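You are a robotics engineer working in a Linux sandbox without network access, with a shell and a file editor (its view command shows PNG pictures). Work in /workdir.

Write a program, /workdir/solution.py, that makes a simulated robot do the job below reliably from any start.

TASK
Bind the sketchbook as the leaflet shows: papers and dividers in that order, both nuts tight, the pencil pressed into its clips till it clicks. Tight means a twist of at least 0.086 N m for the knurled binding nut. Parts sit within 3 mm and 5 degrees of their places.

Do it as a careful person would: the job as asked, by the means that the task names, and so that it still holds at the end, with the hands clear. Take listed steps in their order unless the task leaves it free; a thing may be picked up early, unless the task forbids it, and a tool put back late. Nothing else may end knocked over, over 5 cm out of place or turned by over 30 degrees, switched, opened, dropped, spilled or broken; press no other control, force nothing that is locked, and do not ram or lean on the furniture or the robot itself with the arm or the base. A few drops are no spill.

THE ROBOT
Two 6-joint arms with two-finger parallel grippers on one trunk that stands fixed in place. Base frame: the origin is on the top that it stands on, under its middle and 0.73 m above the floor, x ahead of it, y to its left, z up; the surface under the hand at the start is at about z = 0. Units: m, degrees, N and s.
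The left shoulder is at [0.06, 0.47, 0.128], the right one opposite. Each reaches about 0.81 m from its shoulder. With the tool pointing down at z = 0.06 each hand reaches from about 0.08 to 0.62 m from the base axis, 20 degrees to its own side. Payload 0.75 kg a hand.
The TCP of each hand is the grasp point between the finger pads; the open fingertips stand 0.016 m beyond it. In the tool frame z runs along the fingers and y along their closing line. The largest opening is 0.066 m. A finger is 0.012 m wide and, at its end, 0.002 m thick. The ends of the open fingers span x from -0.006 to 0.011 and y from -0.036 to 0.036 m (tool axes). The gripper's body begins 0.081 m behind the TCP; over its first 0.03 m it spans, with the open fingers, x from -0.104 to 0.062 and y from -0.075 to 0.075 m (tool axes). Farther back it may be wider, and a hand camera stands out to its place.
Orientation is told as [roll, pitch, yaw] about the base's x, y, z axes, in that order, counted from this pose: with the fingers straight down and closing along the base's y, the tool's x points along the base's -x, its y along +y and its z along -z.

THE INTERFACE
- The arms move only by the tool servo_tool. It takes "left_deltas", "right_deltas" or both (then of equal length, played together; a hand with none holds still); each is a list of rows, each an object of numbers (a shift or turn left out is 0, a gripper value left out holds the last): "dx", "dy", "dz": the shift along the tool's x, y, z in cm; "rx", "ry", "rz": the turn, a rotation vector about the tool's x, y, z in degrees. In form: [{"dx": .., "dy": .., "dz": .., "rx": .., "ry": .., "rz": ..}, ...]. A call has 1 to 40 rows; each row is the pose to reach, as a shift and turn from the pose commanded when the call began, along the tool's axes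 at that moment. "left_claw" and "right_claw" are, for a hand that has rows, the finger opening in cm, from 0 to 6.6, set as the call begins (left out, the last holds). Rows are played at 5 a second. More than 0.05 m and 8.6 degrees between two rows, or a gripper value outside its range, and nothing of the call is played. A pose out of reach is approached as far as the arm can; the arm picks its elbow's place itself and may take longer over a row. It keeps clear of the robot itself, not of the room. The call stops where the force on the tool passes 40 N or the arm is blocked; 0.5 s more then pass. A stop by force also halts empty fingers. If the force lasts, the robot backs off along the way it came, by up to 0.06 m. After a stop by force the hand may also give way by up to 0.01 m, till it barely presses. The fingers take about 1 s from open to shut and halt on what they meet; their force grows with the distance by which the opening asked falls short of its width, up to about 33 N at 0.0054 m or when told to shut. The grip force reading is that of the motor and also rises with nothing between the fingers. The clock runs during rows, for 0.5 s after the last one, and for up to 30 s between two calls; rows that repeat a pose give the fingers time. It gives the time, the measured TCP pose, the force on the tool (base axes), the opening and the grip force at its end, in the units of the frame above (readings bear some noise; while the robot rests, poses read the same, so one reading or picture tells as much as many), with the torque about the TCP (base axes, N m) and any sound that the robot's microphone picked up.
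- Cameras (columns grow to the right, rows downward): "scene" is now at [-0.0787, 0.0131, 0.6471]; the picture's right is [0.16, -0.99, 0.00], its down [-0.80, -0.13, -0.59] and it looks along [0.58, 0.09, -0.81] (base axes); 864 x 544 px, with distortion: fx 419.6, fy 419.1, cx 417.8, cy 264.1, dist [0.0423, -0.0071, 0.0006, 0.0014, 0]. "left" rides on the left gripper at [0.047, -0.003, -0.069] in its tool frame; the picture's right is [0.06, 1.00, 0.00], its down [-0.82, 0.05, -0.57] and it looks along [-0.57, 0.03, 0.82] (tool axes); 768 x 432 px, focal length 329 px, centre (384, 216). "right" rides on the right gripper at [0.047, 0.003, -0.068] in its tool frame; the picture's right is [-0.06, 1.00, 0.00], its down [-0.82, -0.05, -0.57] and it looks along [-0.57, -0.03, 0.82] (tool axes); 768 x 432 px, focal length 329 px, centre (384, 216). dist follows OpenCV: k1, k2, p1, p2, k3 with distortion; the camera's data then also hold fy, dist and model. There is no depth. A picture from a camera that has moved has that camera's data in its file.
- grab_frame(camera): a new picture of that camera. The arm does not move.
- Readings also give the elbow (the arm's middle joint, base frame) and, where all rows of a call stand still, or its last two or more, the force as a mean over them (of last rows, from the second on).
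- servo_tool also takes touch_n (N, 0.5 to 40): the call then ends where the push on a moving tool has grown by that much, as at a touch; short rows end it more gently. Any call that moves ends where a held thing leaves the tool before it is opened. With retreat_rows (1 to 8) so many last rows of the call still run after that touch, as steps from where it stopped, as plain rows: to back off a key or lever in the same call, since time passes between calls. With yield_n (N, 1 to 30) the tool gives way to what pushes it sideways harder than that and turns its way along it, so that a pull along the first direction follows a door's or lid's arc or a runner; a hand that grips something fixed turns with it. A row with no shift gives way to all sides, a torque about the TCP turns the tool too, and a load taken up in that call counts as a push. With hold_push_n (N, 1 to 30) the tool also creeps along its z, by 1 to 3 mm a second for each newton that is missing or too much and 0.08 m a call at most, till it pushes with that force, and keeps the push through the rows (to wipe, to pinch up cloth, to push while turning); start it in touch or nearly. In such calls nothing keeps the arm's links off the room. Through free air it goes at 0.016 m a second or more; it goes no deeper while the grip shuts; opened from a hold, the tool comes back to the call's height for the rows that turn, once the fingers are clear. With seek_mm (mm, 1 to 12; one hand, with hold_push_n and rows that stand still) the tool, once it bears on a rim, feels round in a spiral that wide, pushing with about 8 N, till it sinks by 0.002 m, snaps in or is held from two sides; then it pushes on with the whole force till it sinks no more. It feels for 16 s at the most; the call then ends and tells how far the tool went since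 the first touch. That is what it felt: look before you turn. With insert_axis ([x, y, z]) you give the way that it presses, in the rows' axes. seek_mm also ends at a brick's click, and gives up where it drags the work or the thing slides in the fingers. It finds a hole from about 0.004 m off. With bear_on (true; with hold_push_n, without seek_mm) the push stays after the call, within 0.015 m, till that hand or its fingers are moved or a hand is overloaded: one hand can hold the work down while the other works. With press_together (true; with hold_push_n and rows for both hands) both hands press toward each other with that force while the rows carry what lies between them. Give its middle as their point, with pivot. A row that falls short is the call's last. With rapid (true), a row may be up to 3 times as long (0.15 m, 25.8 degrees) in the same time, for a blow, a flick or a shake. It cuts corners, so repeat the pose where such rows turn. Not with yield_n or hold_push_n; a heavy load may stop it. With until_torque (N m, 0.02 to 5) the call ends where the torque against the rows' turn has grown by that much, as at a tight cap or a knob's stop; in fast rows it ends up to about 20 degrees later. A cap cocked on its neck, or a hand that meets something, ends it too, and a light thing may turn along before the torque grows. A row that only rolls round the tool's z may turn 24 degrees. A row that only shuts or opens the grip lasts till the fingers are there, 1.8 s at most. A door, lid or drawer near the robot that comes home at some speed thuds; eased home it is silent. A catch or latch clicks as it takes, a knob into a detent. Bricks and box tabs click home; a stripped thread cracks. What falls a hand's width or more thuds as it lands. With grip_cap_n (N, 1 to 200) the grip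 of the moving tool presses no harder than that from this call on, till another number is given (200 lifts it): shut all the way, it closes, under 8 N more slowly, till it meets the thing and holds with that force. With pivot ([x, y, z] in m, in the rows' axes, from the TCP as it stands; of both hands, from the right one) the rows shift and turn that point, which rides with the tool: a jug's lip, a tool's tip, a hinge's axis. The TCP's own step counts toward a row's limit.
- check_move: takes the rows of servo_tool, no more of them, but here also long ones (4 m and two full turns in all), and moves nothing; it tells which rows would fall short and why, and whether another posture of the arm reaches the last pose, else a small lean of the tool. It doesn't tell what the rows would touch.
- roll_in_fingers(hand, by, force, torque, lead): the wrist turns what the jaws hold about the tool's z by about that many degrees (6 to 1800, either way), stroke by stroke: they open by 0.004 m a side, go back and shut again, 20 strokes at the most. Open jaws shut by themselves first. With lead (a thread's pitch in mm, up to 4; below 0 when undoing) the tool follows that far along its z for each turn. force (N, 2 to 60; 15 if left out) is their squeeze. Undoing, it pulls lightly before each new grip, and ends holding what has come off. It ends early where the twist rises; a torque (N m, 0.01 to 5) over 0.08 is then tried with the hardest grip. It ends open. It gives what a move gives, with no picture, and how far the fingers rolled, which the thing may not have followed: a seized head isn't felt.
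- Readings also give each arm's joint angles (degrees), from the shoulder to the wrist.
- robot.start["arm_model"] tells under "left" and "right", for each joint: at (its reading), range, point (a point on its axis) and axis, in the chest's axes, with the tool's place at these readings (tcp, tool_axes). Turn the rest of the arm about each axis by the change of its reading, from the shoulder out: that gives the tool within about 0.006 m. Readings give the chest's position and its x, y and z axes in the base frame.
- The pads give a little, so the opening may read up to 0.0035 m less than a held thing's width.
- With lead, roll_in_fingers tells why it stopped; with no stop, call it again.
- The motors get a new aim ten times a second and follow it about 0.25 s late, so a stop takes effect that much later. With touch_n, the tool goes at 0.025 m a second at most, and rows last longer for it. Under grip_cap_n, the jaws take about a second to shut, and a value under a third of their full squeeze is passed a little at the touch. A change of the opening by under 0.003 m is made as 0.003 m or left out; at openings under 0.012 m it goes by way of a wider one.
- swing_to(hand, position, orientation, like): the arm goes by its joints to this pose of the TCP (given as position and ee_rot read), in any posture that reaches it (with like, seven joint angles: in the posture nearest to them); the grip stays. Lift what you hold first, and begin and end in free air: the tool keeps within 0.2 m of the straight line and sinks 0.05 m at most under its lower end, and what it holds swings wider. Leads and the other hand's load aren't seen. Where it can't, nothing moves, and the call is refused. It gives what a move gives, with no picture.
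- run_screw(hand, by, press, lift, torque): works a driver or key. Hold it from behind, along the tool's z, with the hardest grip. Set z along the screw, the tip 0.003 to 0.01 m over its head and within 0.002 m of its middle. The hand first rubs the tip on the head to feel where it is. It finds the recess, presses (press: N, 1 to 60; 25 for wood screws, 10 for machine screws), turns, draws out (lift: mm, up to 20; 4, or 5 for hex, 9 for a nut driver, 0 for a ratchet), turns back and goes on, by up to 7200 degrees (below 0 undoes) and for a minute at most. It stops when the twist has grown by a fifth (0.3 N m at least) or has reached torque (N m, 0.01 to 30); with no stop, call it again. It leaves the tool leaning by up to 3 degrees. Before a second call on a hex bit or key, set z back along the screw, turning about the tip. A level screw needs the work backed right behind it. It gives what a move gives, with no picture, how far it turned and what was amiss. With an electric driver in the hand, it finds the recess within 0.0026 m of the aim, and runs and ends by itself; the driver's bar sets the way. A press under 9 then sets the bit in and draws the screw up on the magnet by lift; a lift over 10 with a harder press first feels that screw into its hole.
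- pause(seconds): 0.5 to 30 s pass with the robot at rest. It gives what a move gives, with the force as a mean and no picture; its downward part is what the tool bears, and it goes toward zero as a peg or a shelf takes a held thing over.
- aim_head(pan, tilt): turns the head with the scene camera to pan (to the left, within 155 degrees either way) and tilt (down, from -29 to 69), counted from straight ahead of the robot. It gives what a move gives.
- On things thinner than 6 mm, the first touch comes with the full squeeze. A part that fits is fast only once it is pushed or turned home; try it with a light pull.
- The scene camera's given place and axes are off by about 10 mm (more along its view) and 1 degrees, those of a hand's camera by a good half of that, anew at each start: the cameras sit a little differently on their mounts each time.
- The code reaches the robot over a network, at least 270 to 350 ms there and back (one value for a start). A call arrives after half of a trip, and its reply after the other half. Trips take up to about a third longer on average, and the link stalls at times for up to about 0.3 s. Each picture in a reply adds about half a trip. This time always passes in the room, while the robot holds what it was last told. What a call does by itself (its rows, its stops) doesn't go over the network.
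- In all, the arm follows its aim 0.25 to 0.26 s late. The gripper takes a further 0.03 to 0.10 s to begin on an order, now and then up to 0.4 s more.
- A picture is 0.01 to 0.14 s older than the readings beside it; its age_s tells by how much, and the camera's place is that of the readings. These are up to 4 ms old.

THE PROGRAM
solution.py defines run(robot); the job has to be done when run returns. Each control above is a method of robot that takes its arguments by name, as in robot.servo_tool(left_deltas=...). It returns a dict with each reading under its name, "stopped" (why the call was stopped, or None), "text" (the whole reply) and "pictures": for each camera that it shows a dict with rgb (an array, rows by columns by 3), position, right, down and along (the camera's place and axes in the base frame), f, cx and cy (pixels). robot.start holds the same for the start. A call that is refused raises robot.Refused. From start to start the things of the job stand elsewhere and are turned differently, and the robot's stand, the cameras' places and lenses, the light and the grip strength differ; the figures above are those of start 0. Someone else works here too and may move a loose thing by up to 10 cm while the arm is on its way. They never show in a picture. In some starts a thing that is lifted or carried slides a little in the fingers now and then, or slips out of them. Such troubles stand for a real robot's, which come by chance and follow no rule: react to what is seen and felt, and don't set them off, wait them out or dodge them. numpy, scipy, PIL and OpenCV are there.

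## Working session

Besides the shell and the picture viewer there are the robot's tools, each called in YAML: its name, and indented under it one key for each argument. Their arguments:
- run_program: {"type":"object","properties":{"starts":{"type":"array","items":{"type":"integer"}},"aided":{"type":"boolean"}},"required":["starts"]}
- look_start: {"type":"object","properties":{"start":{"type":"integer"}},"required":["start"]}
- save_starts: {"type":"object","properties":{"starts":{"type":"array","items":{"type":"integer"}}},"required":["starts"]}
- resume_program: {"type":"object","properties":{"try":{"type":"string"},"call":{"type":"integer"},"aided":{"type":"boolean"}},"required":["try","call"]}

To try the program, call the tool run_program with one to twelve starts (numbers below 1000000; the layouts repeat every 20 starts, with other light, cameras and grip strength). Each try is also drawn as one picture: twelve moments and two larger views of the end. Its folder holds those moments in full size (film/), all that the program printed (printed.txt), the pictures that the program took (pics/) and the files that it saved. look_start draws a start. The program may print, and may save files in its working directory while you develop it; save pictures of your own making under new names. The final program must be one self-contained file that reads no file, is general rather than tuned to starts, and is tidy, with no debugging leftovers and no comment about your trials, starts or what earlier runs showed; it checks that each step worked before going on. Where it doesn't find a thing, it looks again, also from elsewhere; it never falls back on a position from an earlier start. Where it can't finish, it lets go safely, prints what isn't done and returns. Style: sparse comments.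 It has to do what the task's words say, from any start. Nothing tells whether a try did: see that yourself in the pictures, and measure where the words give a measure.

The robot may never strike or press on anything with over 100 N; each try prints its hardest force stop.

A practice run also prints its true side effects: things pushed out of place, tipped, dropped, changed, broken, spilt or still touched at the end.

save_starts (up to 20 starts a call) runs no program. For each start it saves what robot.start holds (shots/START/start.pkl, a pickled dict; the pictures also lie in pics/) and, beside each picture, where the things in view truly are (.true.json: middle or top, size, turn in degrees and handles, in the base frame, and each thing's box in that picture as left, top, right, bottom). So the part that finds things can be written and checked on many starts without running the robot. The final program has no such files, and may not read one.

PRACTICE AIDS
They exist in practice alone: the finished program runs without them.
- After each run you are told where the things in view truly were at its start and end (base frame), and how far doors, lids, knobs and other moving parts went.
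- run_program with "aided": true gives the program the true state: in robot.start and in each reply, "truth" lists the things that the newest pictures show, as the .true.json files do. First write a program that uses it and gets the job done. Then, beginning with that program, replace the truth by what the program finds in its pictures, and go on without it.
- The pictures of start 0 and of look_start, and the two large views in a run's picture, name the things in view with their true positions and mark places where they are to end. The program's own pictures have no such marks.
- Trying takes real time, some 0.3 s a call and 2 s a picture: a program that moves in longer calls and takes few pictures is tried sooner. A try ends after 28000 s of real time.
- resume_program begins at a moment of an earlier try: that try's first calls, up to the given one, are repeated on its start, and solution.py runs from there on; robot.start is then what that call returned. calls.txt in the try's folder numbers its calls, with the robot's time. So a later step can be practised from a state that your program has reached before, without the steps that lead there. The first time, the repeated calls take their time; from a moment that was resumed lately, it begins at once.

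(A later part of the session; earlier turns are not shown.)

```bash
cd /workdir; python3 -c "
import json,cv2,numpy as np
for i in range(20):
    T={}
    for c in ['scene','left','right']:
        for t in json.load(open(f'shots/{i}/pics/000_{c}.true.json'))['things']:
            T[(t['name'],tuple(t['centre']))]=t
    for k,t in T.items():
        if 'nut' in t['name'] or t['tilt']: print(i,t['name'][-6:],t['centre'],t['size'],t['yaw'],t['tilt'],t['foot_top_z'])
import pickle
for i in range(20):
    d=pickle.load(open(f'shots/{i}/start.pkl','rb'))
    print(i,d['left_position'],d['left_ee_rot'],d['right_position'],d['right_ee_rot'],d['head pan, tilt'],d['pictures']['scene']['position'],d['pictures']['scene']['f'],d['pictures']['left']['f'],d['pictures']['right']['f'],d['arm_model']['left']['point'][1],d['chest position'])
im=cv2.imread('shots/7/pics/000_scene.png')[0:200,325:600]
cv2.imwrite('v/a.png',cv2.resize(im,None,fx=5,fy=5,interpolation=cv2.INTER_CUBIC))
ims=[cv2.imread(f'shots/{i}/pics/000_scene.png')[100:440,130:730] for i in range(8,20)]
cv2.imwrite('v/b.png',np.vstack([np.hstack(ims[3*k:3*k+3]) for k in range(4)]))
"
```

```text
0  strip [0.358, -0.148, 0.028] [0.16, 0.016, 0.004] 1.0 0 [0.026, 0.03]
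0 ng nut [0.154, 0.178, 0.007] [0.021, 0.021, 0.013] -162.0 0 [0.0, 0.013]
0 ng nut [0.319, 0.183, 0.025] [0.021, 0.021, 0.013] -82.0 0 [0.018, 0.031]
1  strip [0.356, -0.068, 0.028] [0.16, 0.016, 0.004] 3.0 0 [0.026, 0.03]
1 ng nut [0.238, 0.238, 0.025] [0.021, 0.021, 0.013] -92.0 0 [0.018, 0.031]
1 ng nut [0.426, 0.196, 0.009] [0.021, 0.021, 0.013] 52.0 52 [-0.005, 0.024]
2  strip [0.332, -0.124, 0.028] [0.16, 0.016, 0.004] -5.0 0 [0.026, 0.03]
2 ng nut [0.245, 0.18, 0.025] [0.021, 0.021, 0.013] -90.0 0 [0.018, 0.031]
2 ng nut [0.3, 0.18, 0.025] [0.021, 0.021, 0.013] -90.0 0 [0.018, 0.031]
3  strip [0.314, -0.07, 0.028] [0.16, 0.016, 0.004] 16.0 0 [0.026, 0.03]
3 ng nut [0.243, 0.238, 0.025] [0.021, 0.021, 0.013] -89.0 0 [0.018, 0.031]
3 ng nut [0.312, 0.259, 0.025] [0.021, 0.021, 0.013] 79.0 0 [0.018, 0.031]
4  strip [0.26, -0.117, 0.028] [0.16, 0.016, 0.004] 13.0 0 [0.026, 0.03]
4 ng nut [0.2, 0.188, 0.025] [0.021, 0.021, 0.013] -92.0 0 [0.018, 0.031]
4 ng nut [0.255, 0.186, 0.025] [0.021, 0.021, 0.013] -92.0 0 [0.018, 0.031]
5  strip [0.348, -0.089, 0.028] [0.16, 0.016, 0.004] 2.0 0 [0.026, 0.03]
5 ng nut [0.214, 0.24, 0.007] [0.021, 0.021, 0.013] -95.0 0 [0.0, 0.013]
5 ng nut [0.314, 0.242, 0.025] [0.021, 0.021, 0.013] -84.0 0 [0.018, 0.031]
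6  strip [0.301, -0.151, 0.028] [0.16, 0.016, 0.004] 17.0 0 [0.026, 0.03]
6 ng nut [0.224, 0.234, 0.025] [0.021, 0.021, 0.013] 60.0 0 [0.018, 0.031]
6 ng nut [0.321, 0.245, 0.025] [0.021, 0.021, 0.013] 93.0 0 [0.018, 0.031]
7  strip [0.341, -0.198, 0.028] [0.16, 0.016, 0.004] 0.0 0 [0.026, 0.03]
7 ng nut [0.194, 0.082, 0.007] [0.021, 0.021, 0.013] -29.0 0 [0.0, 0.013]
7 ng nut [0.501, 0.111, 0.007] [0.021, 0.021, 0.013] 154.0 0 [0.0, 0.013]
8  strip [0.282, -0.22, 0.028] [0.16, 0.016, 0.004] 22.0 0 [0.026, 0.03]
8 ng nut [0.234, 0.079, 0.025] [0.021, 0.021, 0.013] -89.0 0 [0.018, 0.031]
8 ng nut [0.293, 0.023, 0.007] [0.021, 0.021, 0.013] -77.0 180 [0.0, 0.013]
9  strip [0.261, -0.116, 0.028] [0.16, 0.016, 0.004] 6.0 0 [0.026, 0.03]
9 ng nut [0.134, 0.185, 0.007] [0.021, 0.021, 0.013] -110.0 0 [0.0, 0.013]
9 ng nut [0.257, 0.185, 0.025] [0.021, 0.021, 0.013] -158.0 0 [0.018, 0.031]
10  strip [0.222, -0.101, 0.028] [0.16, 0.016, 0.004] 27.0 0 [0.026, 0.03]
10 ng nut [0.102, 0.231, 0.007] [0.021, 0.021, 0.013] -128.0 0 [0.0, 0.013]
10 ng nut [0.248, 0.196, 0.01] [0.021, 0.021, 0.013] 87.0 90 [0.0, 0.021]
11  strip [0.273, -0.142, 0.028] [0.16, 0.016, 0.004] -14.0 0 [0.026, 0.03]
11 ng nut [0.106, 0.176, 0.007] [0.021, 0.021, 0.013] 179.0 0 [0.0, 0.013]
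11 ng nut [0.257, 0.182, 0.025] [0.021, 0.021, 0.013] -116.0 0 [0.018, 0.031]
12  strip [0.281, -0.203, 0.028] [0.16, 0.016, 0.004] 18.0 0 [0.026, 0.03]
12 ng nut [0.183, 0.137, 0.007] [0.021, 0.021, 0.013] 34.0 0 [0.0, 0.013]
12 ng nut [0.314, 0.153, 0.025] [0.021, 0.021, 0.013] -87.0 0 [0.018, 0.031]
13  strip [0.311, -0.102, 0.028] [0.16, 0.016, 0.004] -9.0 0 [0.026, 0.03]
13 ng nut [0.168, 0.205, 0.025] [0.021, 0.021, 0.013] 107.0 0 [0.018, 0.031]
13 ng nut [0.25, 0.189, 0.025] [0.021, 0.021, 0.013] -95.0 0 [0.018, 0.031]
14  strip [0.308, -0.076, 0.028] [0.16, 0.016, 0.004] 5.0 0 [0.026, 0.03]
14 ng nut [0.192, 0.228, 0.007] [0.021, 0.021, 0.013] -164.0 0 [0.0, 0.013]
15  strip [0.335, -0.118, 0.028] [0.16, 0.016, 0.004] -3.0 0 [0.026, 0.03]
15 ng nut [0.223, 0.181, 0.025] [0.021, 0.021, 0.013] -95.0 0 [0.018, 0.031]
15 ng nut [0.402, 0.106, 0.007] [0.021, 0.021, 0.013] -139.0 180 [0.0, 0.013]
16  strip [0.326, -0.145, 0.028] [0.16, 0.016, 0.004] 7.0 0 [0.026, 0.03]
16 ng nut [0.224, 0.132, 0.007] [0.021, 0.021, 0.013] 80.0 0 [0.0, 0.013]
16 ng nut [0.317, 0.16, 0.025] [0.021, 0.021, 0.013] -68.0 0 [0.018, 0.031]
17  strip [0.294, -0.081, 0.028] [0.16, 0.016, 0.004] 3.0 0 [0.026, 0.03]
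17 ng nut [0.154, 0.232, 0.007] [0.021, 0.021, 0.013] 129.0 0 [0.0, 0.013]
17 ng nut [0.299, 0.236, 0.025] [0.021, 0.021, 0.013] -93.0 0 [0.018, 0.031]
18  strip [0.259, -0.141, 0.028] [0.16, 0.016, 0.004] 4.0 0 [0.026, 0.03]
18 ng nut [0.146, 0.186, 0.007] [0.021, 0.021, 0.013] 160.0 0 [0.0, 0.013]
18 ng nut [0.469, 0.366, 0.007] [0.021, 0.021, 0.013] -67.0 0 [0.0, 0.013]
19  strip [0.276, -0.164, 0.028] [0.16, 0.016, 0.004] 4.0 0 [0.026, 0.03]
19 ng nut [0.105, 0.128, 0.007] [0.021, 0.021, 0.013] -121.0 0 [0.0, 0.013]
19 ng nut [0.44, 0.133, 0.009] [0.021, 0.021, 0.013] -151.0 51 [-0.004, 0.023]
0 [0.347, 0.0723, 0.2092] [0.6, 0.4, 0.0] [0.3082, -0.1757, 0.239] [-0.6, 0.3, 0.0] [9.2, 53.7] [-0.0787  0.0131  0.6471] 419.6 329.1 329.1 [0.06, 0.47, 0.0] [-0.0001, -0.0, 0.1282]
1 [0.3241, 0.1448, 0.2542] [0.6, 0.4, 0.0] [0.337, -0.1098, 0.2513] [-0.6, 0.4, 0.1] [8.1, 49.4] [-0.0736  0.0123  0.6535] 444.1 329.1 329.1 [0.06, 0.47, 0.0] [0.0001, 0.0, 0.128]
2 [0.2867, 0.0451, 0.2642] [0.7, 0.4, 0.0] [0.3034, -0.1831, 0.2943] [-0.5, 0.2, 0.0] [4.3, 57.5] [-0.0827  0.0057  0.6418] 363.8 329.1 329.1 [0.06, 0.47, 0.0] [-0.0002, 0.0001, 0.1281]
3 [0.3617, 0.2093, 0.2106] [0.3, 0.5, -0.1] [0.3326, -0.1223, 0.21] [-0.5, 0.4, 0.1] [3.8, 57.1] [-0.0821  0.0052  0.6423] 415.6 329.1 329.1 [0.06, 0.47, 0.0] [0.0, -0.0, 0.1281]
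4 [0.3482, 0.0651, 0.209] [0.6, 0.4, -0.1] [0.3678, -0.1991, 0.2098] [-0.4, 0.6, 0.1] [0.9, 61.9] [-0.0884  0.0011  0.6361] 430.7 329.1 329.1 [0.06, 0.47, 0.0] [-0.0001, -0.0, 0.1279]
5 [0.3244, 0.1423, 0.2481] [0.5, 0.5, -0.1] [0.3343, -0.1172, 0.2079] [-0.6, 0.5, 0.0] [3.1, 50.1] [-0.0734  0.0046  0.6525] 371.6 329.1 329.1 [0.06, 0.47, 0.0] [0.0001, 0.0001, 0.1282]
6 [0.3454, 0.0784, 0.2088] [0.7, 0.4, 0.0] [0.3723, -0.1903, 0.2103] [-0.5, 0.5, 0.1] [0.7, 57.4] [-0.0823  0.0009  0.6419] 353.6 329.1 329.1 [0.06, 0.47, 0.0] [0.0, -0.0001, 0.128]
7 [0.3958, 0.4698, 0.2043] [0.1, 0.6, -0.3] [0.3741, -0.4508, 0.3075] [-0.1, 0.6, 0.0] [2.2, 55.8] [-0.0803  0.003   0.6441] 446.5 329.1 329.1 [0.06, 0.47, 0.0] [0.0, 0.0, 0.1279]
8 [0.3528, 0.0326, 0.2075] [0.8, 0.5, 0.0] [0.3268, -0.3176, 0.2801] [-0.3, 0.4, 0.1] [2.4, 52.9] [-0.0767  0.0035  0.6482] 332.6 329.1 329.1 [0.06, 0.47, 0.0] [0.0, 0.0, 0.1281]
9 [0.3316, 0.1258, 0.238] [0.5, 0.4, 0.1] [0.3534, -0.223, 0.2096] [-0.4, 0.5, 0.1] [13.9, 50.4] [-0.0763  0.0207  0.652 ] 362.5 329.1 329.1 [0.06, 0.47, 0.0] [-0.0, 0.0001, 0.1279]
10 [0.3321, 0.1239, 0.2092] [0.6, 0.4, -0.1] [0.3338, -0.1176, 0.2086] [-0.6, 0.5, 0.1] [5.5, 60.9] [-0.0874  0.007   0.6374] 363.1 329.1 329.1 [0.06, 0.47, 0.0] [-0.0001, 0.0002, 0.1283]
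11 [0.3452, 0.08, 0.2083] [0.7, 0.5, -0.1] [0.3369, -0.2482, 0.2749] [-0.4, 0.4, 0.2] [-5.7, 66.1] [-0.0949 -0.0065  0.6311] 325.5 329.1 329.1 [0.06, 0.47, 0.0] [-0.0001, 0.0001, 0.1279]
12 [0.2895, 0.016, 0.2076] [0.8, 0.4, -0.1] [0.3303, -0.307, 0.2637] [-0.3, 0.4, 0.1] [-3.3, 50.9] [-0.0744 -0.005   0.6513] 416.6 329.1 329.1 [0.06, 0.47, 0.0] [-0.0002, -0.0001, 0.1278]
13 [0.3443, 0.0847, 0.2078] [0.7, 0.5, 0.0] [0.3666, -0.2006, 0.209] [-0.4, 0.6, 0.1] [13.1, 50.8] [-0.0764  0.0194  0.6513] 369.5 329.1 329.1 [0.06, 0.47, 0.0] [-0.0001, 0.0002, 0.128]
14 [0.3658, 0.2031, 0.2101] [0.5, 0.5, 0.0] [0.3707, -0.194, 0.2097] [-0.5, 0.5, 0.1] [14.8, 64.8] [-0.0949  0.0172  0.6325] 335.8 329.1 329.1 [0.06, 0.47, 0.0] [-0.0001, -0.0002, 0.128]
15 [0.2842, 0.0585, 0.2664] [0.7, 0.4, 0.1] [0.3682, -0.1986, 0.2099] [-0.5, 0.6, 0.0] [-6.9, 57.3] [-0.0815 -0.0095  0.6399] 374.5 329.1 329.1 [0.06, 0.47, 0.0] [0.0001, -0.0, 0.1282]
16 [0.3495, 0.0589, 0.2085] [0.7, 0.5, -0.1] [0.4186, -0.3174, 0.2368] [-0.3, 0.6, 0.1] [-1.6, 50.8] [-0.0743 -0.0024  0.6513] 383.7 329.1 329.1 [0.06, 0.47, 0.0] [-0.0, -0.0001, 0.1281]
17 [0.3146, 0.1638, 0.2412] [0.5, 0.4, 0.0] [0.3253, -0.1416, 0.2424] [-0.6, 0.4, 0.1] [3.6, 60.2] [-0.0862  0.0046  0.6382] 448.5 329.1 329.1 [0.06, 0.47, 0.0] [0.0, 0.0, 0.128]
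18 [0.3476, 0.0713, 0.209] [0.6, 0.4, 0.0] [0.3406, -0.2428, 0.2372] [-0.4, 0.4, 0.1] [3.8, 58.2] [-0.0836  0.0051  0.6409] 370.6 329.1 329.1 [0.06, 0.47, 0.0] [-0.0001, 0.0002, 0.1281]
19 [0.3489, 0.0611, 0.2088] [0.6, 0.4, -0.1] [0.4324, -0.3737, 0.2311] [-0.2, 0.6, 0.1] [10.7, 59.4] [-0.0864  0.014   0.6392] 345.3 329.1 329.1 [0.06, 0.47, 0.0] [0.0002, -0.0, 0.1281]
```

View /workdir/v/a.png

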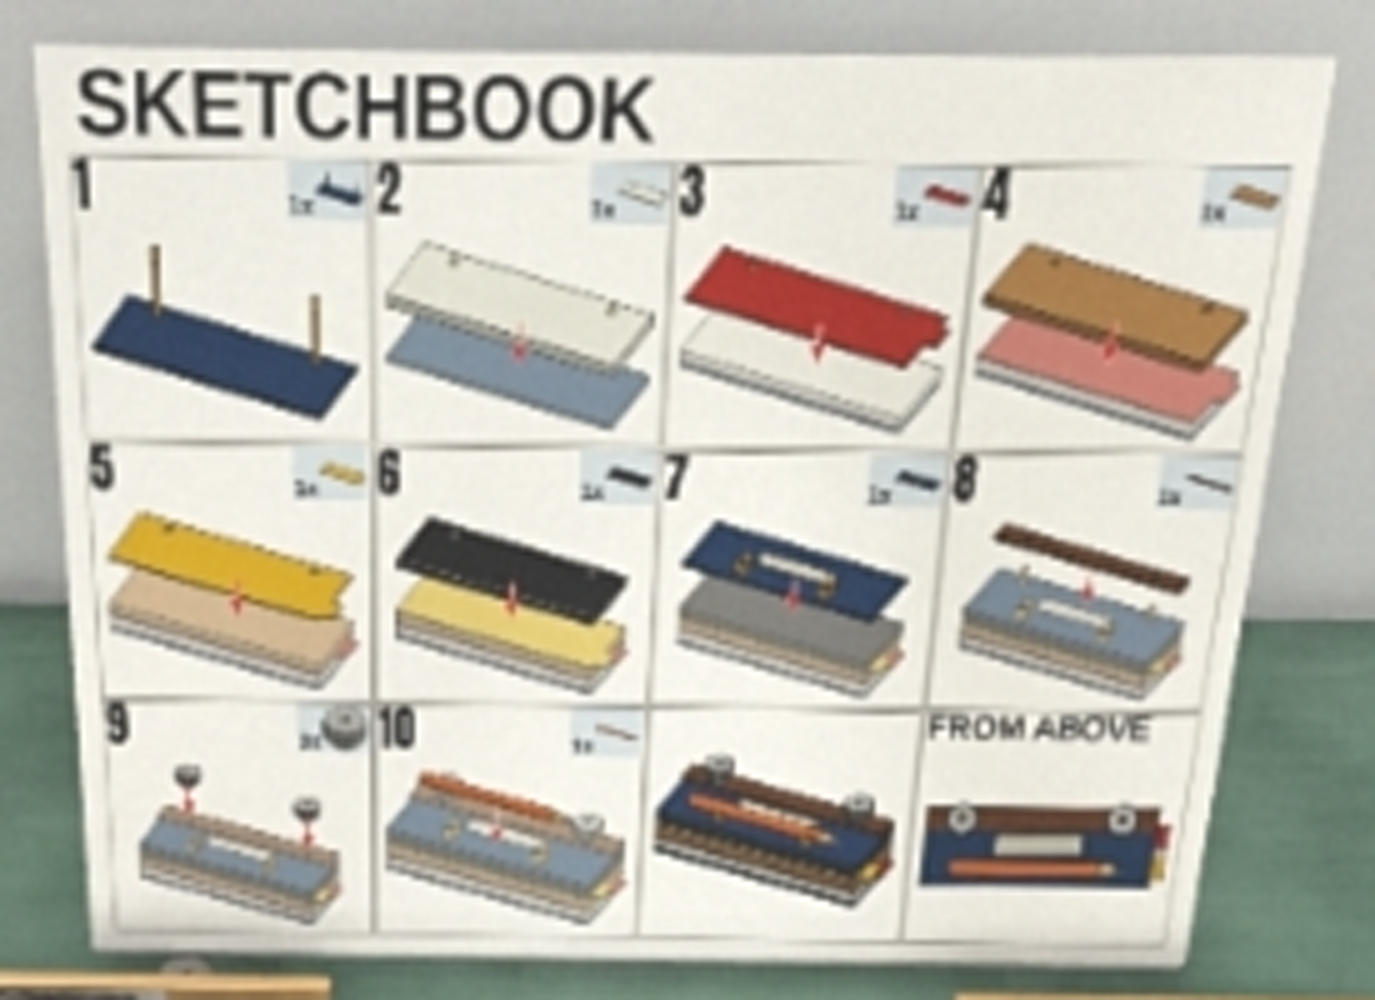

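View /workdir/v/b.png

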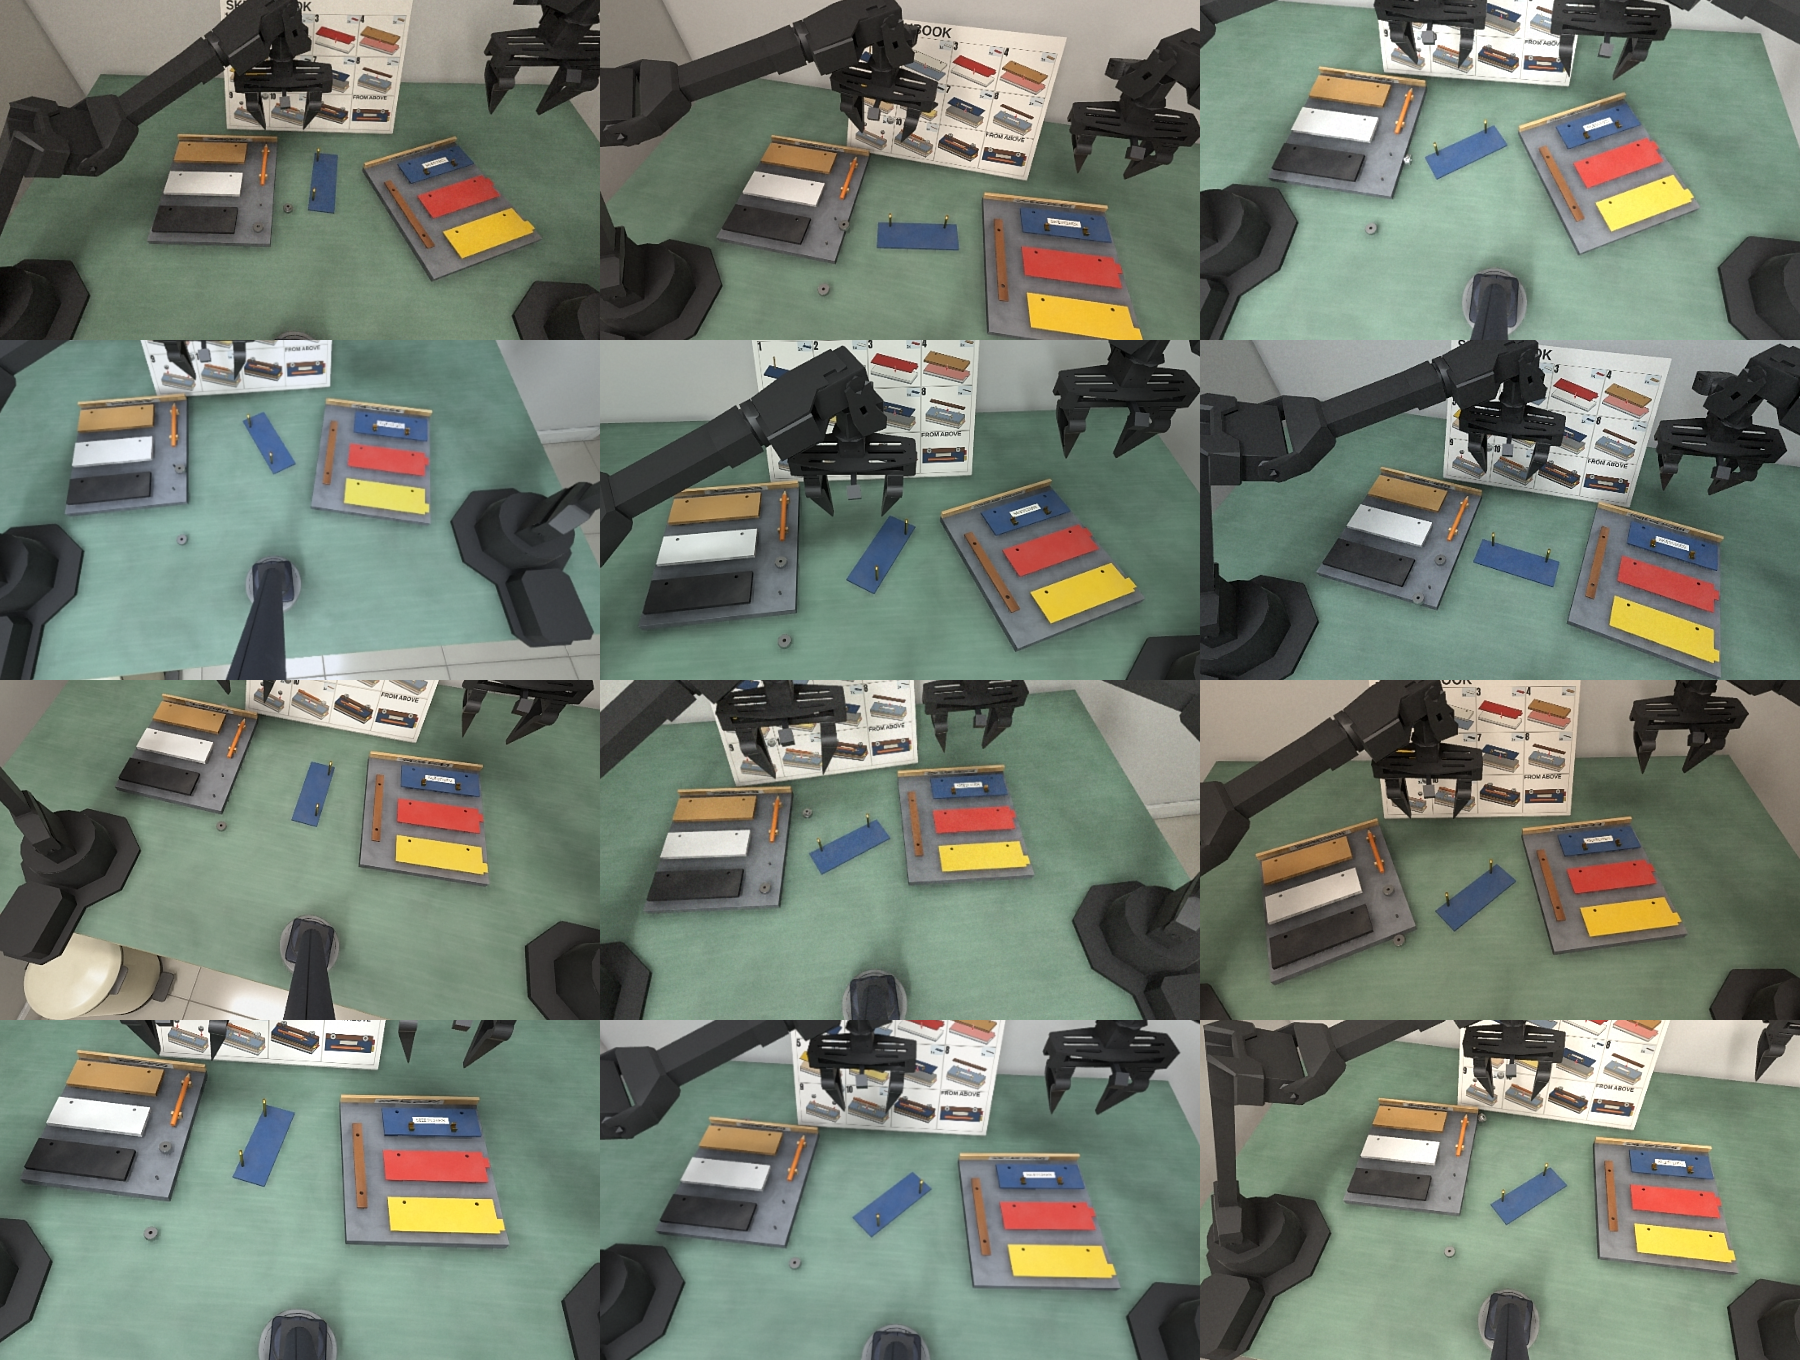

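```bash
cd /workdir; mkdir -p dev; cat > dev/base0.py <<'EOF'
import numpy as np, pickle, time, cv2
from scipy.spatial.transform import Rotation as Rot
R0 = np.diag([-1., 1., -1.])
def rpy(r, p, y): return Rot.from_euler('xyz', [r, p, y], degrees=True).as_matrix() @ R0
LOG = []
class Bot:
    def __init__(s, robot):
        s.r = robot; s.last = robot.start; s.n = 0
    def call(s, name, **k):
        t = time.time()
        o = getattr(s.r, name)(**k)
        s.n += 1
        if 'left_position' in o: s.last = o
        LOG.append((name, k, {a: b for a, b in o.items() if a != 'pictures'}, list(o.get('pictures', {})), time.time() - t))
        return o
    def pose(s, h):
        return np.array(s.last[h + '_position']), rpy(*s.last[h + '_ee_rot'])
    def delta(s, h, d, rv=(0, 0, 0), n=None, step=0.02, hold=0, **k):
        p, R = s.pose(h)
        d = R.T @ np.array(d, float); rv = R.T @ np.array(rv, float)
        n = n or int(max(1, np.ceil(np.linalg.norm(d) / step), np.ceil(np.linalg.norm(rv) / 7)))
        rows = [dict(zip(['dx', 'dy', 'dz', 'rx', 'ry', 'rz'], [float(v) for v in np.r_[d * 100, rv] * (i + 1) / n])) for i in range(n)]
        rows += [rows[-1]] * hold
        return s.call('servo_tool', **{h + '_deltas': rows}, **k)
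    def go(s, h, p1, R1, it=2, **k):
        for i in range(it):
            p, R = s.pose(h)
            o = s.delta(h, np.array(p1) - p, Rot.from_matrix(R1 @ R.T).as_rotvec(degrees=True), **k)
            p, R = s.pose(h)
            print(h, 'go', np.round((p - p1) * 1000, 1), np.round(Rot.from_matrix(R @ R1.T).as_rotvec(degrees=True), 1), o['stopped'], o[h + '_force'])
        return o
    def pic(s, cam, tag):
        o = s.call('grab_frame', camera=cam)
        P = o['pictures'][cam]
        pickle.dump(dict(pic=P, read={a: b for a, b in s.last.items() if a != 'pictures'}, truth=o.get('truth')), open(f'p_{tag}.pkl', 'wb'))
        cv2.imwrite(f'p_{tag}.png', P['rgb'][:, :, ::-1])
        return o
def dump(): pickle.dump(LOG, open('log.pkl', 'wb'))
EOF
cat > dev/e1.py <<'EOF'
def run(robot):
    b = Bot(robot)
    T = {}
    for t in robot.start['truth'] if isinstance(robot.start['truth'], list) else robot.start['truth']['things']:
        T.setdefault(t['name'], []).append(t)
    print(list(T))
    try:
        o = b.delta('right', [0, -0.1, 0])
        print(o['text']); print(list(o), list(o['pictures']))
        o = b.pic('left', 'first'); print(o['text']); print(list(o))
        c = np.array(T['back cover'][0]['centre']); y = T['back cover'][0]['yaw'] + 180
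        b.go('left', [c[0], c[1], 0.12], rpy(0, 0, y)); b.pic('left', 'back12')
        b.go('left', [c[0], c[1], 0.07], rpy(0, 0, y)); b.pic('left', 'back7')
        b.go('left', [c[0], c[1], 0.07], rpy(0, 0, y-90)); b.pic('left', 'back7b')
        b.go('left', [c[0], c[1]+0.04, 0.06], rpy(0, 0, y-90)); b.pic('left', 'back7c')
        b.go('left', [c[0], c[1]+0.04, 0.14], rpy(0, 0, y-90), it=1)
        c = np.array(T['white paper block'][0]['centre']); y = T['white paper block'][0]['yaw']
        b.go('left', [c[0], c[1], 0.14], rpy(0, 0, y)); b.pic('left', 'white14')
        b.go('left', [c[0], c[1], 0.07], rpy(0, 0, y)); b.pic('left', 'white7')
        for ax in range(3):
            for sg in (1, -1):
                for i in range(8):
                    p0 = b.pose('left')[0]
                    b.delta('left', np.eye(3)[ax] * sg * 0.001)
                    print(ax, sg, np.round((b.pose('left')[0] - p0) * 1000, 1), b.last['left_force'])
        c = np.array(T['orange pocket pencil'][0]['centre'])
        b.go('left', [c[0], c[1], 0.09], rpy(0, 0, 0)); b.pic('left', 'pen9')
        b.go('left', [c[0], c[1], 0.07], rpy(0, 0, -82)); b.pic('left', 'pen7')
        c = np.array(T['knurled binding nut'][1]['centre'])
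        b.go('left', [c[0]-0.02, c[1], 0.055], rpy(0, 0, 0)); b.pic('left', 'nut5')
        o = b.delta('left', [0, 0, 0], left_claw=3.0, hold=4); b.pic('left', 'cl30')
        o = b.delta('left', [0, 0, 0], left_claw=0.0, hold=4); b.pic('left', 'cl0'); print(o['text'])
        c = np.array(T['front cover'][0]['centre'])
        b.go('right', [c[0], c[1], 0.12], rpy(0, 0, 91)); b.pic('right', 'front12')
        b.go('right', [c[0], c[1], 0.07], rpy(0, 0, 91)); b.pic('right', 'front7')
        b.go('right', [c[0]-0.04, c[1], 0.07], rpy(0, 0, 0)); b.pic('right', 'front7b')
        b.pic('scene', 'scene')
    finally:
        dump()
EOF
cat dev/base0.py dev/e1.py > solution.py
```

```text
(no output)
```

run_program:
  starts: [0]
  aided: true

```text
start 0: the program ran to its end; ended at 109 s after 92 calls; force stops 0; side effects: none; picture: runs/002_start0/film.png
truly, at the start (base frame, m): back cover middle [0.323, -0.001, 0.025], turned -157.0 degrees; white paper block middle [0.346, 0.312, 0.03], turned -82.0 degrees; red divider card middle [0.358, -0.272, 0.027], turned -89.0 degrees; brown paper block middle [0.433, 0.324, 0.03], turned -82.0 degrees; yellow divider card middle [0.271, -0.273, 0.027], turned -89.0 degrees; black paper block middle [0.26, 0.301, 0.03], turned -82.0 degrees; front cover middle [0.445, -0.273, 0.033], turned -89.0 degrees; walnut spine strip middle [0.358, -0.148, 0.028], turned 1.0 degrees; knurled binding nut middle [0.154, 0.178, 0.007], turned -162.0 degrees; knurled binding nut middle [0.319, 0.183, 0.025], turned -82.0 degrees; orange pocket pencil middle [0.423, 0.196, 0.029], turned 8.0 degrees; cover parts board middle [0.364, -0.243, 0.016], turned -89.0 degrees; leaflet middle [0.619, 0.04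, 0.133], turned -90.0 degrees; paper parts board middle [0.356, 0.283, 0.016], turned -82.0 degrees
truly, at the end (base frame, m): back cover middle [0.323, -0.001, 0.025], turned -157.0 degrees; white paper block middle [0.346, 0.312, 0.03], turned -82.0 degrees; red divider card middle [0.357, -0.272, 0.027], turned -91.0 degrees; brown paper block middle [0.433, 0.324, 0.03], turned -82.0 degrees; yellow divider card middle [0.271, -0.273, 0.027], turned -89.0 degrees; black paper block middle [0.26, 0.301, 0.03], turned -82.0 degrees; front cover middle [0.43, -0.275, 0.033], turned -103.0 degrees; walnut spine strip middle [0.358, -0.148, 0.028], turned 1.0 degrees; knurled binding nut middle [0.154, 0.178, 0.007], turned -162.0 degrees; orange pocket pencil middle [0.422, 0.196, 0.029], turned 8.0 degrees; cover parts board middle [0.364, -0.243, 0.016], turned -89.0 degrees; paper parts board middle [0.356, 0.283, 0.016], turned -82.0 degrees; leaflet middle [0.619, 0.04, 0.133], turned -90.0 degrees
 ] [7.0, -4.1, -3.2]
1 -1 [-0.1 -0.1  0.1] [1.9, -0.3, -2.8]
1 -1 [-0.3 -0.8  0.1] [5.4, -0.7, -3.0]
1 -1 [-0.3 -0.9  0.2] [-0.8, 1.0, -4.3]
1 -1 [-0.3 -1.   0.1] [-2.5, 2.0, -4.8]
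1 -1 [-0.5 -0.9  0.5] [-1.2, 1.7, -2.7]
1 -1 [-0.2 -1.   0. ] [-2.8, 2.8, -3.8]
2 1 [ 0.3 -0.2  0.3] [-4.2, 3.1, -5.5]
2 1 [ 0.  -0.3  0.4] [-2.5, 2.0, -4.6]
2 1 [-0.5  0.2  0.2] [-2.0, 1.6, -6.6]
2 1 [ 0.5 -0.3  1.1] [-2.7, 2.0, -6.9]
2 1 [ 0.3 -0.2  0.3] [-2.2, 1.9, -5.7]
2 1 [-0.2  0.   0.3] [0.6, -0.2, -5.2]
2 1 [-0.9  0.4  0.4] [-0.4, 1.7, -7.1]
2 1 [ 0.1 -0.3  0.8] [0.1, 1.0, -8.1]
2 -1 [ 0.2 -0.2  0.4] [1.7, -0.1, -5.4]
2 -1 [0.1 0.1 0.1] [3.1, -1.7, -3.6]
2 -1 [ 1.  -0.5  0.3] [2.9, -2.7, -2.4]
2 -1 [ 0.2 -0.1  0. ] [2.9, -1.3, -1.3]
2 -1 [ 0.9 -0.9  0.1] [3.6, -1.5, -0.3]
2 -1 [ 0.5 -0.3  0. ] [4.0, -1.9, 1.0]
2 -1 [ 0.4  0.  -0.1] [2.0, -1.2, 3.7]
2 -1 [ 0.5 -0.3 -0.1] [3.1, -2.0, 4.0]
left go [-2.   2.8 -0.4] [ 0.1 -0.1 -0.1] None [-11.6, 10.0, -1.8]
left go [ 0.4  0.4 -0.5] [ 0.  -0.1  0. ] None [-12.3, 10.1, -2.3]
left go [ 2.2 -2.4  3.9] [-0.2 -0.2  0.4] None [3.0, -2.1, 4.5]
left go [ 0.  -0.7  0.2] [0.1 0.1 0. ] None [2.1, -2.5, 6.4]
left go [ -1.1   3.1 -12.3] [ 1.5  1.3 -0.4] None [11.1, -12.2, -3.2]
left go [-0.4  0.5 -1.2] [0.  0.  0.3] None [9.0, -8.6, -4.2]
time_s: 95.0
left_position: [0.298, 0.183, 0.0557]
left_ee_rot: [-0.1, -0.2, 0.4]
left_force: [6.0, -8.3, -1.5]
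left_mean force: [6.15, -7.79, -3.11]
left_torque: [0.26, 0.14, 0.0]
left_opening: 0.0
left_grasp_force: 25.3
left_joint angles: [50.4, 11.0, 0.0, 110.3, -0.1, 58.5, 50.8]
left_elbow: [0.134, 0.3809, 0.4111]
right_position: [0.3079, -0.2757, 0.2387]
right_ee_rot: [-0.4, 0.4, 0.1]
right_force: [1.6, 0.6, 0.2]
right_mean force: [0.75, 0.69, 0.06]
right_torque: [-0.03, -0.01, -0.03]
right_opening: 0.066
right_grasp_force: 0.0
right_joint angles: [38.1, -8.0, 0.0, 97.1, 0.0, 91.6, 38.0]
right_elbow: [0.073, -0.4602, 0.433]
left joints allow a turn about the tool's z of: [220.0, -120.0]
chest position: [-0.0001, -0.0, 0.1282]
chest axes: [[1.0, 0.0, 0.0], [0.0, 1.0, 0.0], [0.0, 0.0, 1.0]]
head pan, tilt: [9.2, 53.7]
right go [-3.9 -0.5  1.9] [-0.2  0.5 -0.2] None [-13.9, -6.9, -2.6]
right go [0.2 1.1 0.2] [ 0.1 -0.3 -0.1] None [-12.5, -5.0, -0.2]
right go [4.6 1.1 5.4] [ 0.5 -1.  -0. ] None [3.1, 2.8, 6.6]
right go [ 2.2  0.8 -0.1] [ 0.3 -0.2  0.5] None [2.1, 1.7, 4.8]
right go [ -2.1  -2.6 -14. ] [-1.4  2.3 -0.3] None [14.9, 8.2, -3.2]
right go [-0.5  0.2  0. ] [0.1 0.  0.1] None [14.2, 7.9, -1.0]
```

```bash
cd /workdir; ls runs/002_start0 runs/002_start0/pics | head -70; head -95 runs/002_start0/printed.txt | cut -c1-600 | grep -v -E "^(right_|chest|head|left_(pos|ee|tor|op|gra|joi|el))"; head -8 runs/002_start0/calls.txt | cut -c1-300
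```

```text
runs/002_start0:
calls.txt
film
film.png
log.pkl
p_back12.pkl
p_back12.png
p_back7.pkl
p_back7.png
p_back7b.pkl
p_back7b.png
p_back7c.pkl
p_back7c.png
p_cl0.pkl
p_cl0.png
p_cl30.pkl
p_cl30.png
p_first.pkl
p_first.png
p_front12.pkl
p_front12.png
p_front7.pkl
p_front7.png
p_front7b.pkl
p_front7b.png
p_nut5.pkl
p_nut5.png
p_pen7.pkl
p_pen7.png
p_pen9.pkl
p_pen9.png
p_scene.pkl
p_scene.png
p_white14.pkl
p_white14.png
p_white7.pkl
p_white7.png
pics
printed.txt
solution.py

runs/002_start0/pics:
000_left.json
000_left.png
000_right.json
000_right.png
000_scene.json
000_scene.png
002_left.json
002_left.png
006_left.json
006_left.png
009_left.json
009_left.png
013_left.json
013_left.png
016_left.json
016_left.png
021_left.json
021_left.png
025_left.json
025_left.png
086_left.json
086_left.png
090_left.json
090_left.png
093_left.json
093_left.png
096_left.json
096_left.png
['back cover', 'white paper block', 'red divider card', 'brown paper block', 'yellow divider card', 'black paper block', 'front cover', 'walnut spine strip', 'knurled binding nut', 'orange pocket pencil', 'cover parts board', 'leaflet', 'paper parts board']
time_s: 1.7
left_force: [0.6, -1.9, 1.9]
right joints allow a turn about the tool's z of: [130.0, -210.0]
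['stopped', 'text', 'time_s', 'left_position', 'left_ee_rot', 'left_force', 'left_torque', 'left_opening', 'left_grasp_force', 'left_joint angles', 'left_elbow', 'right_position', 'right_ee_rot', 'right_force', 'right_torque', 'right_opening', 'right_grasp_force', 'right_joint angles', 'right_elbow', "right joints allow a turn about the tool's z of", 'chest position', 'chest axes', 'head pan, tilt', 'truth', 'pictures'] []
taken
['stopped', 'text', 'taken', 'truth', 'pictures']
left go [0.9 2.7 5.7] [ 0.  -0.1 -0.1] None [-10.4, 21.0, -5.2]
left go [ 0.2 -0.4  0.3] [ 0.1 -0.1  0. ] None [-10.6, 20.3, -5.0]
left go [ 0.8 -3.1  3.6] [-0.6 -0.5 -0. ] None [2.3, -2.7, 6.0]
left go [-0.5 -0.6 -2.8] [-0.  -0.2 -0. ] None [1.9, -4.2, 5.0]
left go [-1.7  1.6 -2.6] [0.4 0.5 0.3] None [-11.0, 18.7, -2.9]
left go [-0.3  1.4 -2.4] [ 0.4  0.2 -0.1] None [-9.5, 15.5, -2.6]
left go [  0.2  -1.5 -14.7] [ 0.9  0.7 -0.3] None [11.1, -18.5, -1.5]
left go [-0.2 -0.9 -0.1] [-0.2  0.  -0.1] None [8.9, -16.2, -3.4]
left go [-1.9  2.8 -4.3] [ 0.4  0.4 -0.1] None [1.1, -1.0, -7.4]
left go [-0.3 -2.6  6.9] [-1.5 -0.   0.2] None [11.0, -6.7, 1.9]
left go [0.7 2.4 2.9] [-0.6 -0.6  0.2] None [10.1, -4.1, 3.3]
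left go [1.9 0.  9.2] [-0.4 -1.2  0.3] None [1.2, 0.4, 6.3]
left go [ 0.1 -0.1 -0.7] [ 0.  -0.1 -0.1] None [1.5, -1.3, 6.5]
0 1 [-0.2  0.3 -1.6] [-1.0, -0.2, 4.9]
0 1 [-0.1  0.  -0.4] [-5.3, 2.4, 3.0]
0 1 [ 0.1  0.5 -0.7] [-6.8, 1.1, 2.1]
0 1 [ 0.  -0.1 -0.8] [-11.4, 5.2, 0.2]
0 1 [ 0.3 -0.1  0. ] [-10.4, 4.7, 0.3]
0 1 [ 0.9  0.9 -0.9] [-10.6, 5.8, -0.4]
0 1 [ 1.3 -0.4 -0.3] [-11.4, 4.9, -0.5]
0 1 [0.6 0.5 0.2] [-11.1, 3.6, 0.2]
0 -1 [ 0.3 -0.1  0.1] [-7.4, 4.1, 0.6]
0 -1 [ 0.1 -0.1  0. ] [-2.5, 1.9, 2.5]
0 -1 [ 0.   0.1 -0.1] [1.1, -0.1, 2.9]
0 -1 [-0.2 -0.2 -0.1] [2.6, -1.0, 1.8]
0 -1 [-0.3 -0.2 -0.1] [3.1, -0.6, 2.4]
0 -1 [-1.3 -0.3 -1.4] [7.0, -3.1, 1.2]
0 -1 [-0.4 -0.1 -0.2] [7.5, -1.3, 1.2]
0 -1 [-2.3  0.1 -0.9] [9.0, -4.0, 1.1]
1 1 [-0.5  0.4 -0.6] [8.4, -4.8, 0.7]
1 1 [ 0.  -0.1 -0.1] [8.0, -4.6, 1.8]
1 1 [ 0.1  0.5 -0.2] [7.8, -5.7, -1.2]
1 1 [-0.3  1.8 -0.7] [9.3, -5.6, -1.2]
1 1 [-0.5  1.2 -0.8] [10.0, -6.8, 0.1]
1 1 [-0.3  0.5 -0.3] [9.7, -6.0, -1.3]
1 1 [ 0.5  1.1 -0.1] [9.8, -6.4, -2.6]
1 1 [-0.5  0.9 -0.3] [11.0, -7.3, -3.2]
1 -1 [-0.1  0.3  0.1] [9.9, -6.0, -1.4]
1 -1 [0.  0.1 0. ] [7.0, -4.1, -3.2]
1 -1 [-0.1 -0.1  0.1] [1.9, -0.3, -2.8]
1 -1 [-0.3 -0.8  0.1] [5.4, -0.7, -3.0]
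1 -1 [-0.3 -0.9  0.2] [-0.8, 1.0, -4.3]
1 -1 [-0.3 -1.   0.1] [-2.5, 2.0, -4.8]
1 -1 [-0.5 -0.9  0.5] [-1.2, 1.7, -2.7]
1 -1 [-0.2 -1.   0. ] [-2.8, 2.8, -3.8]
2 1 [ 0.3 -0.2  0.3] [-4.2, 3.1, -5.5]
2 1 [ 0.  -0.3  0.4] [-2.5, 2.0, -4.6]
2 1 [-0.5  0.2  0.2] [-2.0, 1.6, -6.6]
2 1 [ 0.5 -0.3  1.1] [-2.7, 2.0, -6.9]
2 1 [ 0.3 -0.2  0.3] [-2.2, 1.9, -5.7]
2 1 [-0.2  0.   0.3] [0.6, -0.2, -5.2]
2 1 [-0.9  0.4  0.4] [-0.4, 1.7, -7.1]
2 1 [ 0.1 -0.3  0.8] [0.1, 1.0, -8.1]
2 -1 [ 0.2 -0.2  0.4] [1.7, -0.1, -5.4]
2 -1 [0.1 0.1 0.1] [3.1, -1.7, -3.6]
2 -1 [ 1.  -0.5  0.3] [2.9, -2.7, -2.4]
2 -1 [ 0.2 -0.1  0. ] [2.9, -1.3, -1.3]
2 -1 [ 0.9 -0.9  0.1] [3.6, -1.5, -0.3]
2 -1 [ 0.5 -0.3  0. ] [4.0, -1.9, 1.0]
2 -1 [ 0.4  0.  -0.1] [2.0, -1.2, 3.7]
2 -1 [ 0.5 -0.3 -0.1] [3.1, -2.0, 4.0]
left go [-2.   2.8 -0.4] [ 0.1 -0.1 -0.1] None [-11.6, 10.0, -1.8]
left go [ 0.4  0.4 -0.5] [ 0.  -0.1  0. ] None [-12.3, 10.1, -2.3]
left go [ 2.2 -2.4  3.9] [-0.2 -0.2  0.4] None [3.0, -2.1, 4.5]
left go [ 0.  -0.7  0.2] [0.1 0.1 0. ] None [2.1, -2.5, 6.4]
left go [ -1.1   3.1 -12.3] [ 1.5  1.3 -0.4] None [11.1, -12.2, -3.2]
left go [-0.4  0.5 -1.2] [0.  0.  0.3] None [9.0, -8.6, -4.2]
time_s: 95.0
1 1.7 s servo_tool
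2 2.0 s grab_frame
3 4.3 s servo_tool
4 5.3 s servo_tool
5 5.6 s grab_frame
6 7.2 s servo_tool
7 8.2 s servo_tool
8 8.6 s grab_frame
```

View /workdir/runs/002_start0/film.png

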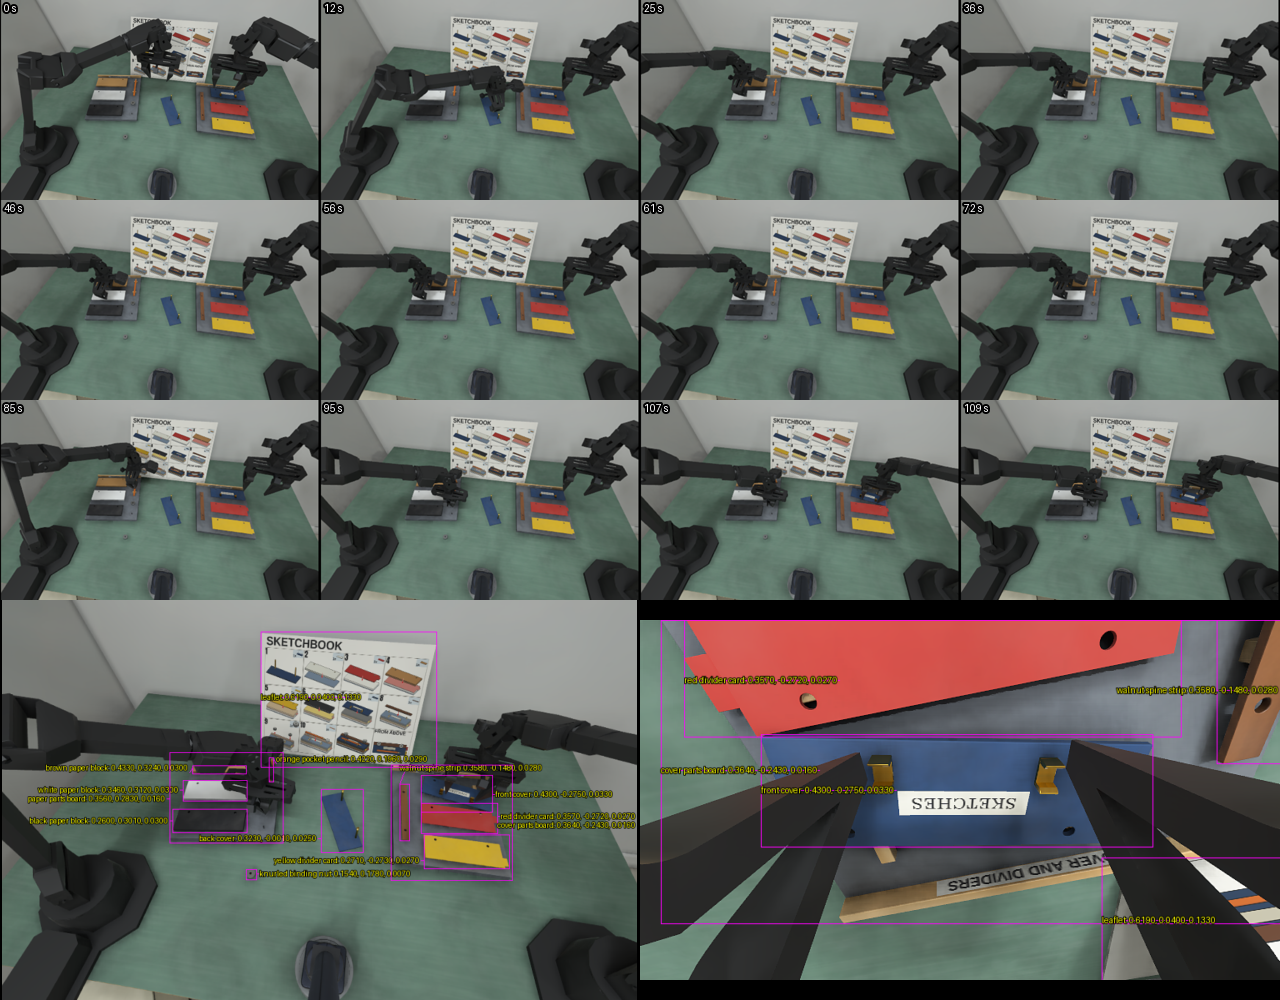

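```bash
cd /workdir; cat > dev/mont.py <<'EOF'
import sys, cv2, numpy as np
out=sys.argv[1]; nc=int(sys.argv[2]); sc=float(sys.argv[3]); fs=sys.argv[4:]
ims=[]
for f in fs:
    im=cv2.imread(f)
    im=cv2.resize(im,(int(768*sc),int(432*sc)),interpolation=cv2.INTER_AREA if sc<1 else cv2.INTER_CUBIC)
    cv2.putText(im,f.split('/')[-1][:-4],(4,14),0,0.5,(0,255,255),1); ims.append(im)
while len(ims)%nc: ims.append(ims[0]*0)
cv2.imwrite(out,np.vstack([np.hstack(ims[i:i+nc]) for i in range(0,len(ims),nc)]))
EOF
cd runs/002_start0; python3 ../../dev/mont.py ../../v/a.png 2 1 p_back12.png p_back7.png p_back7b.png p_back7c.png p_white14.png p_white7.png;  python3 ../../dev/mont.py ../../v/b.png 2 1 p_pen9.png p_pen7.png p_nut5.png p_cl0.png p_front12.png p_front7.png
```

```text
(no output)
```

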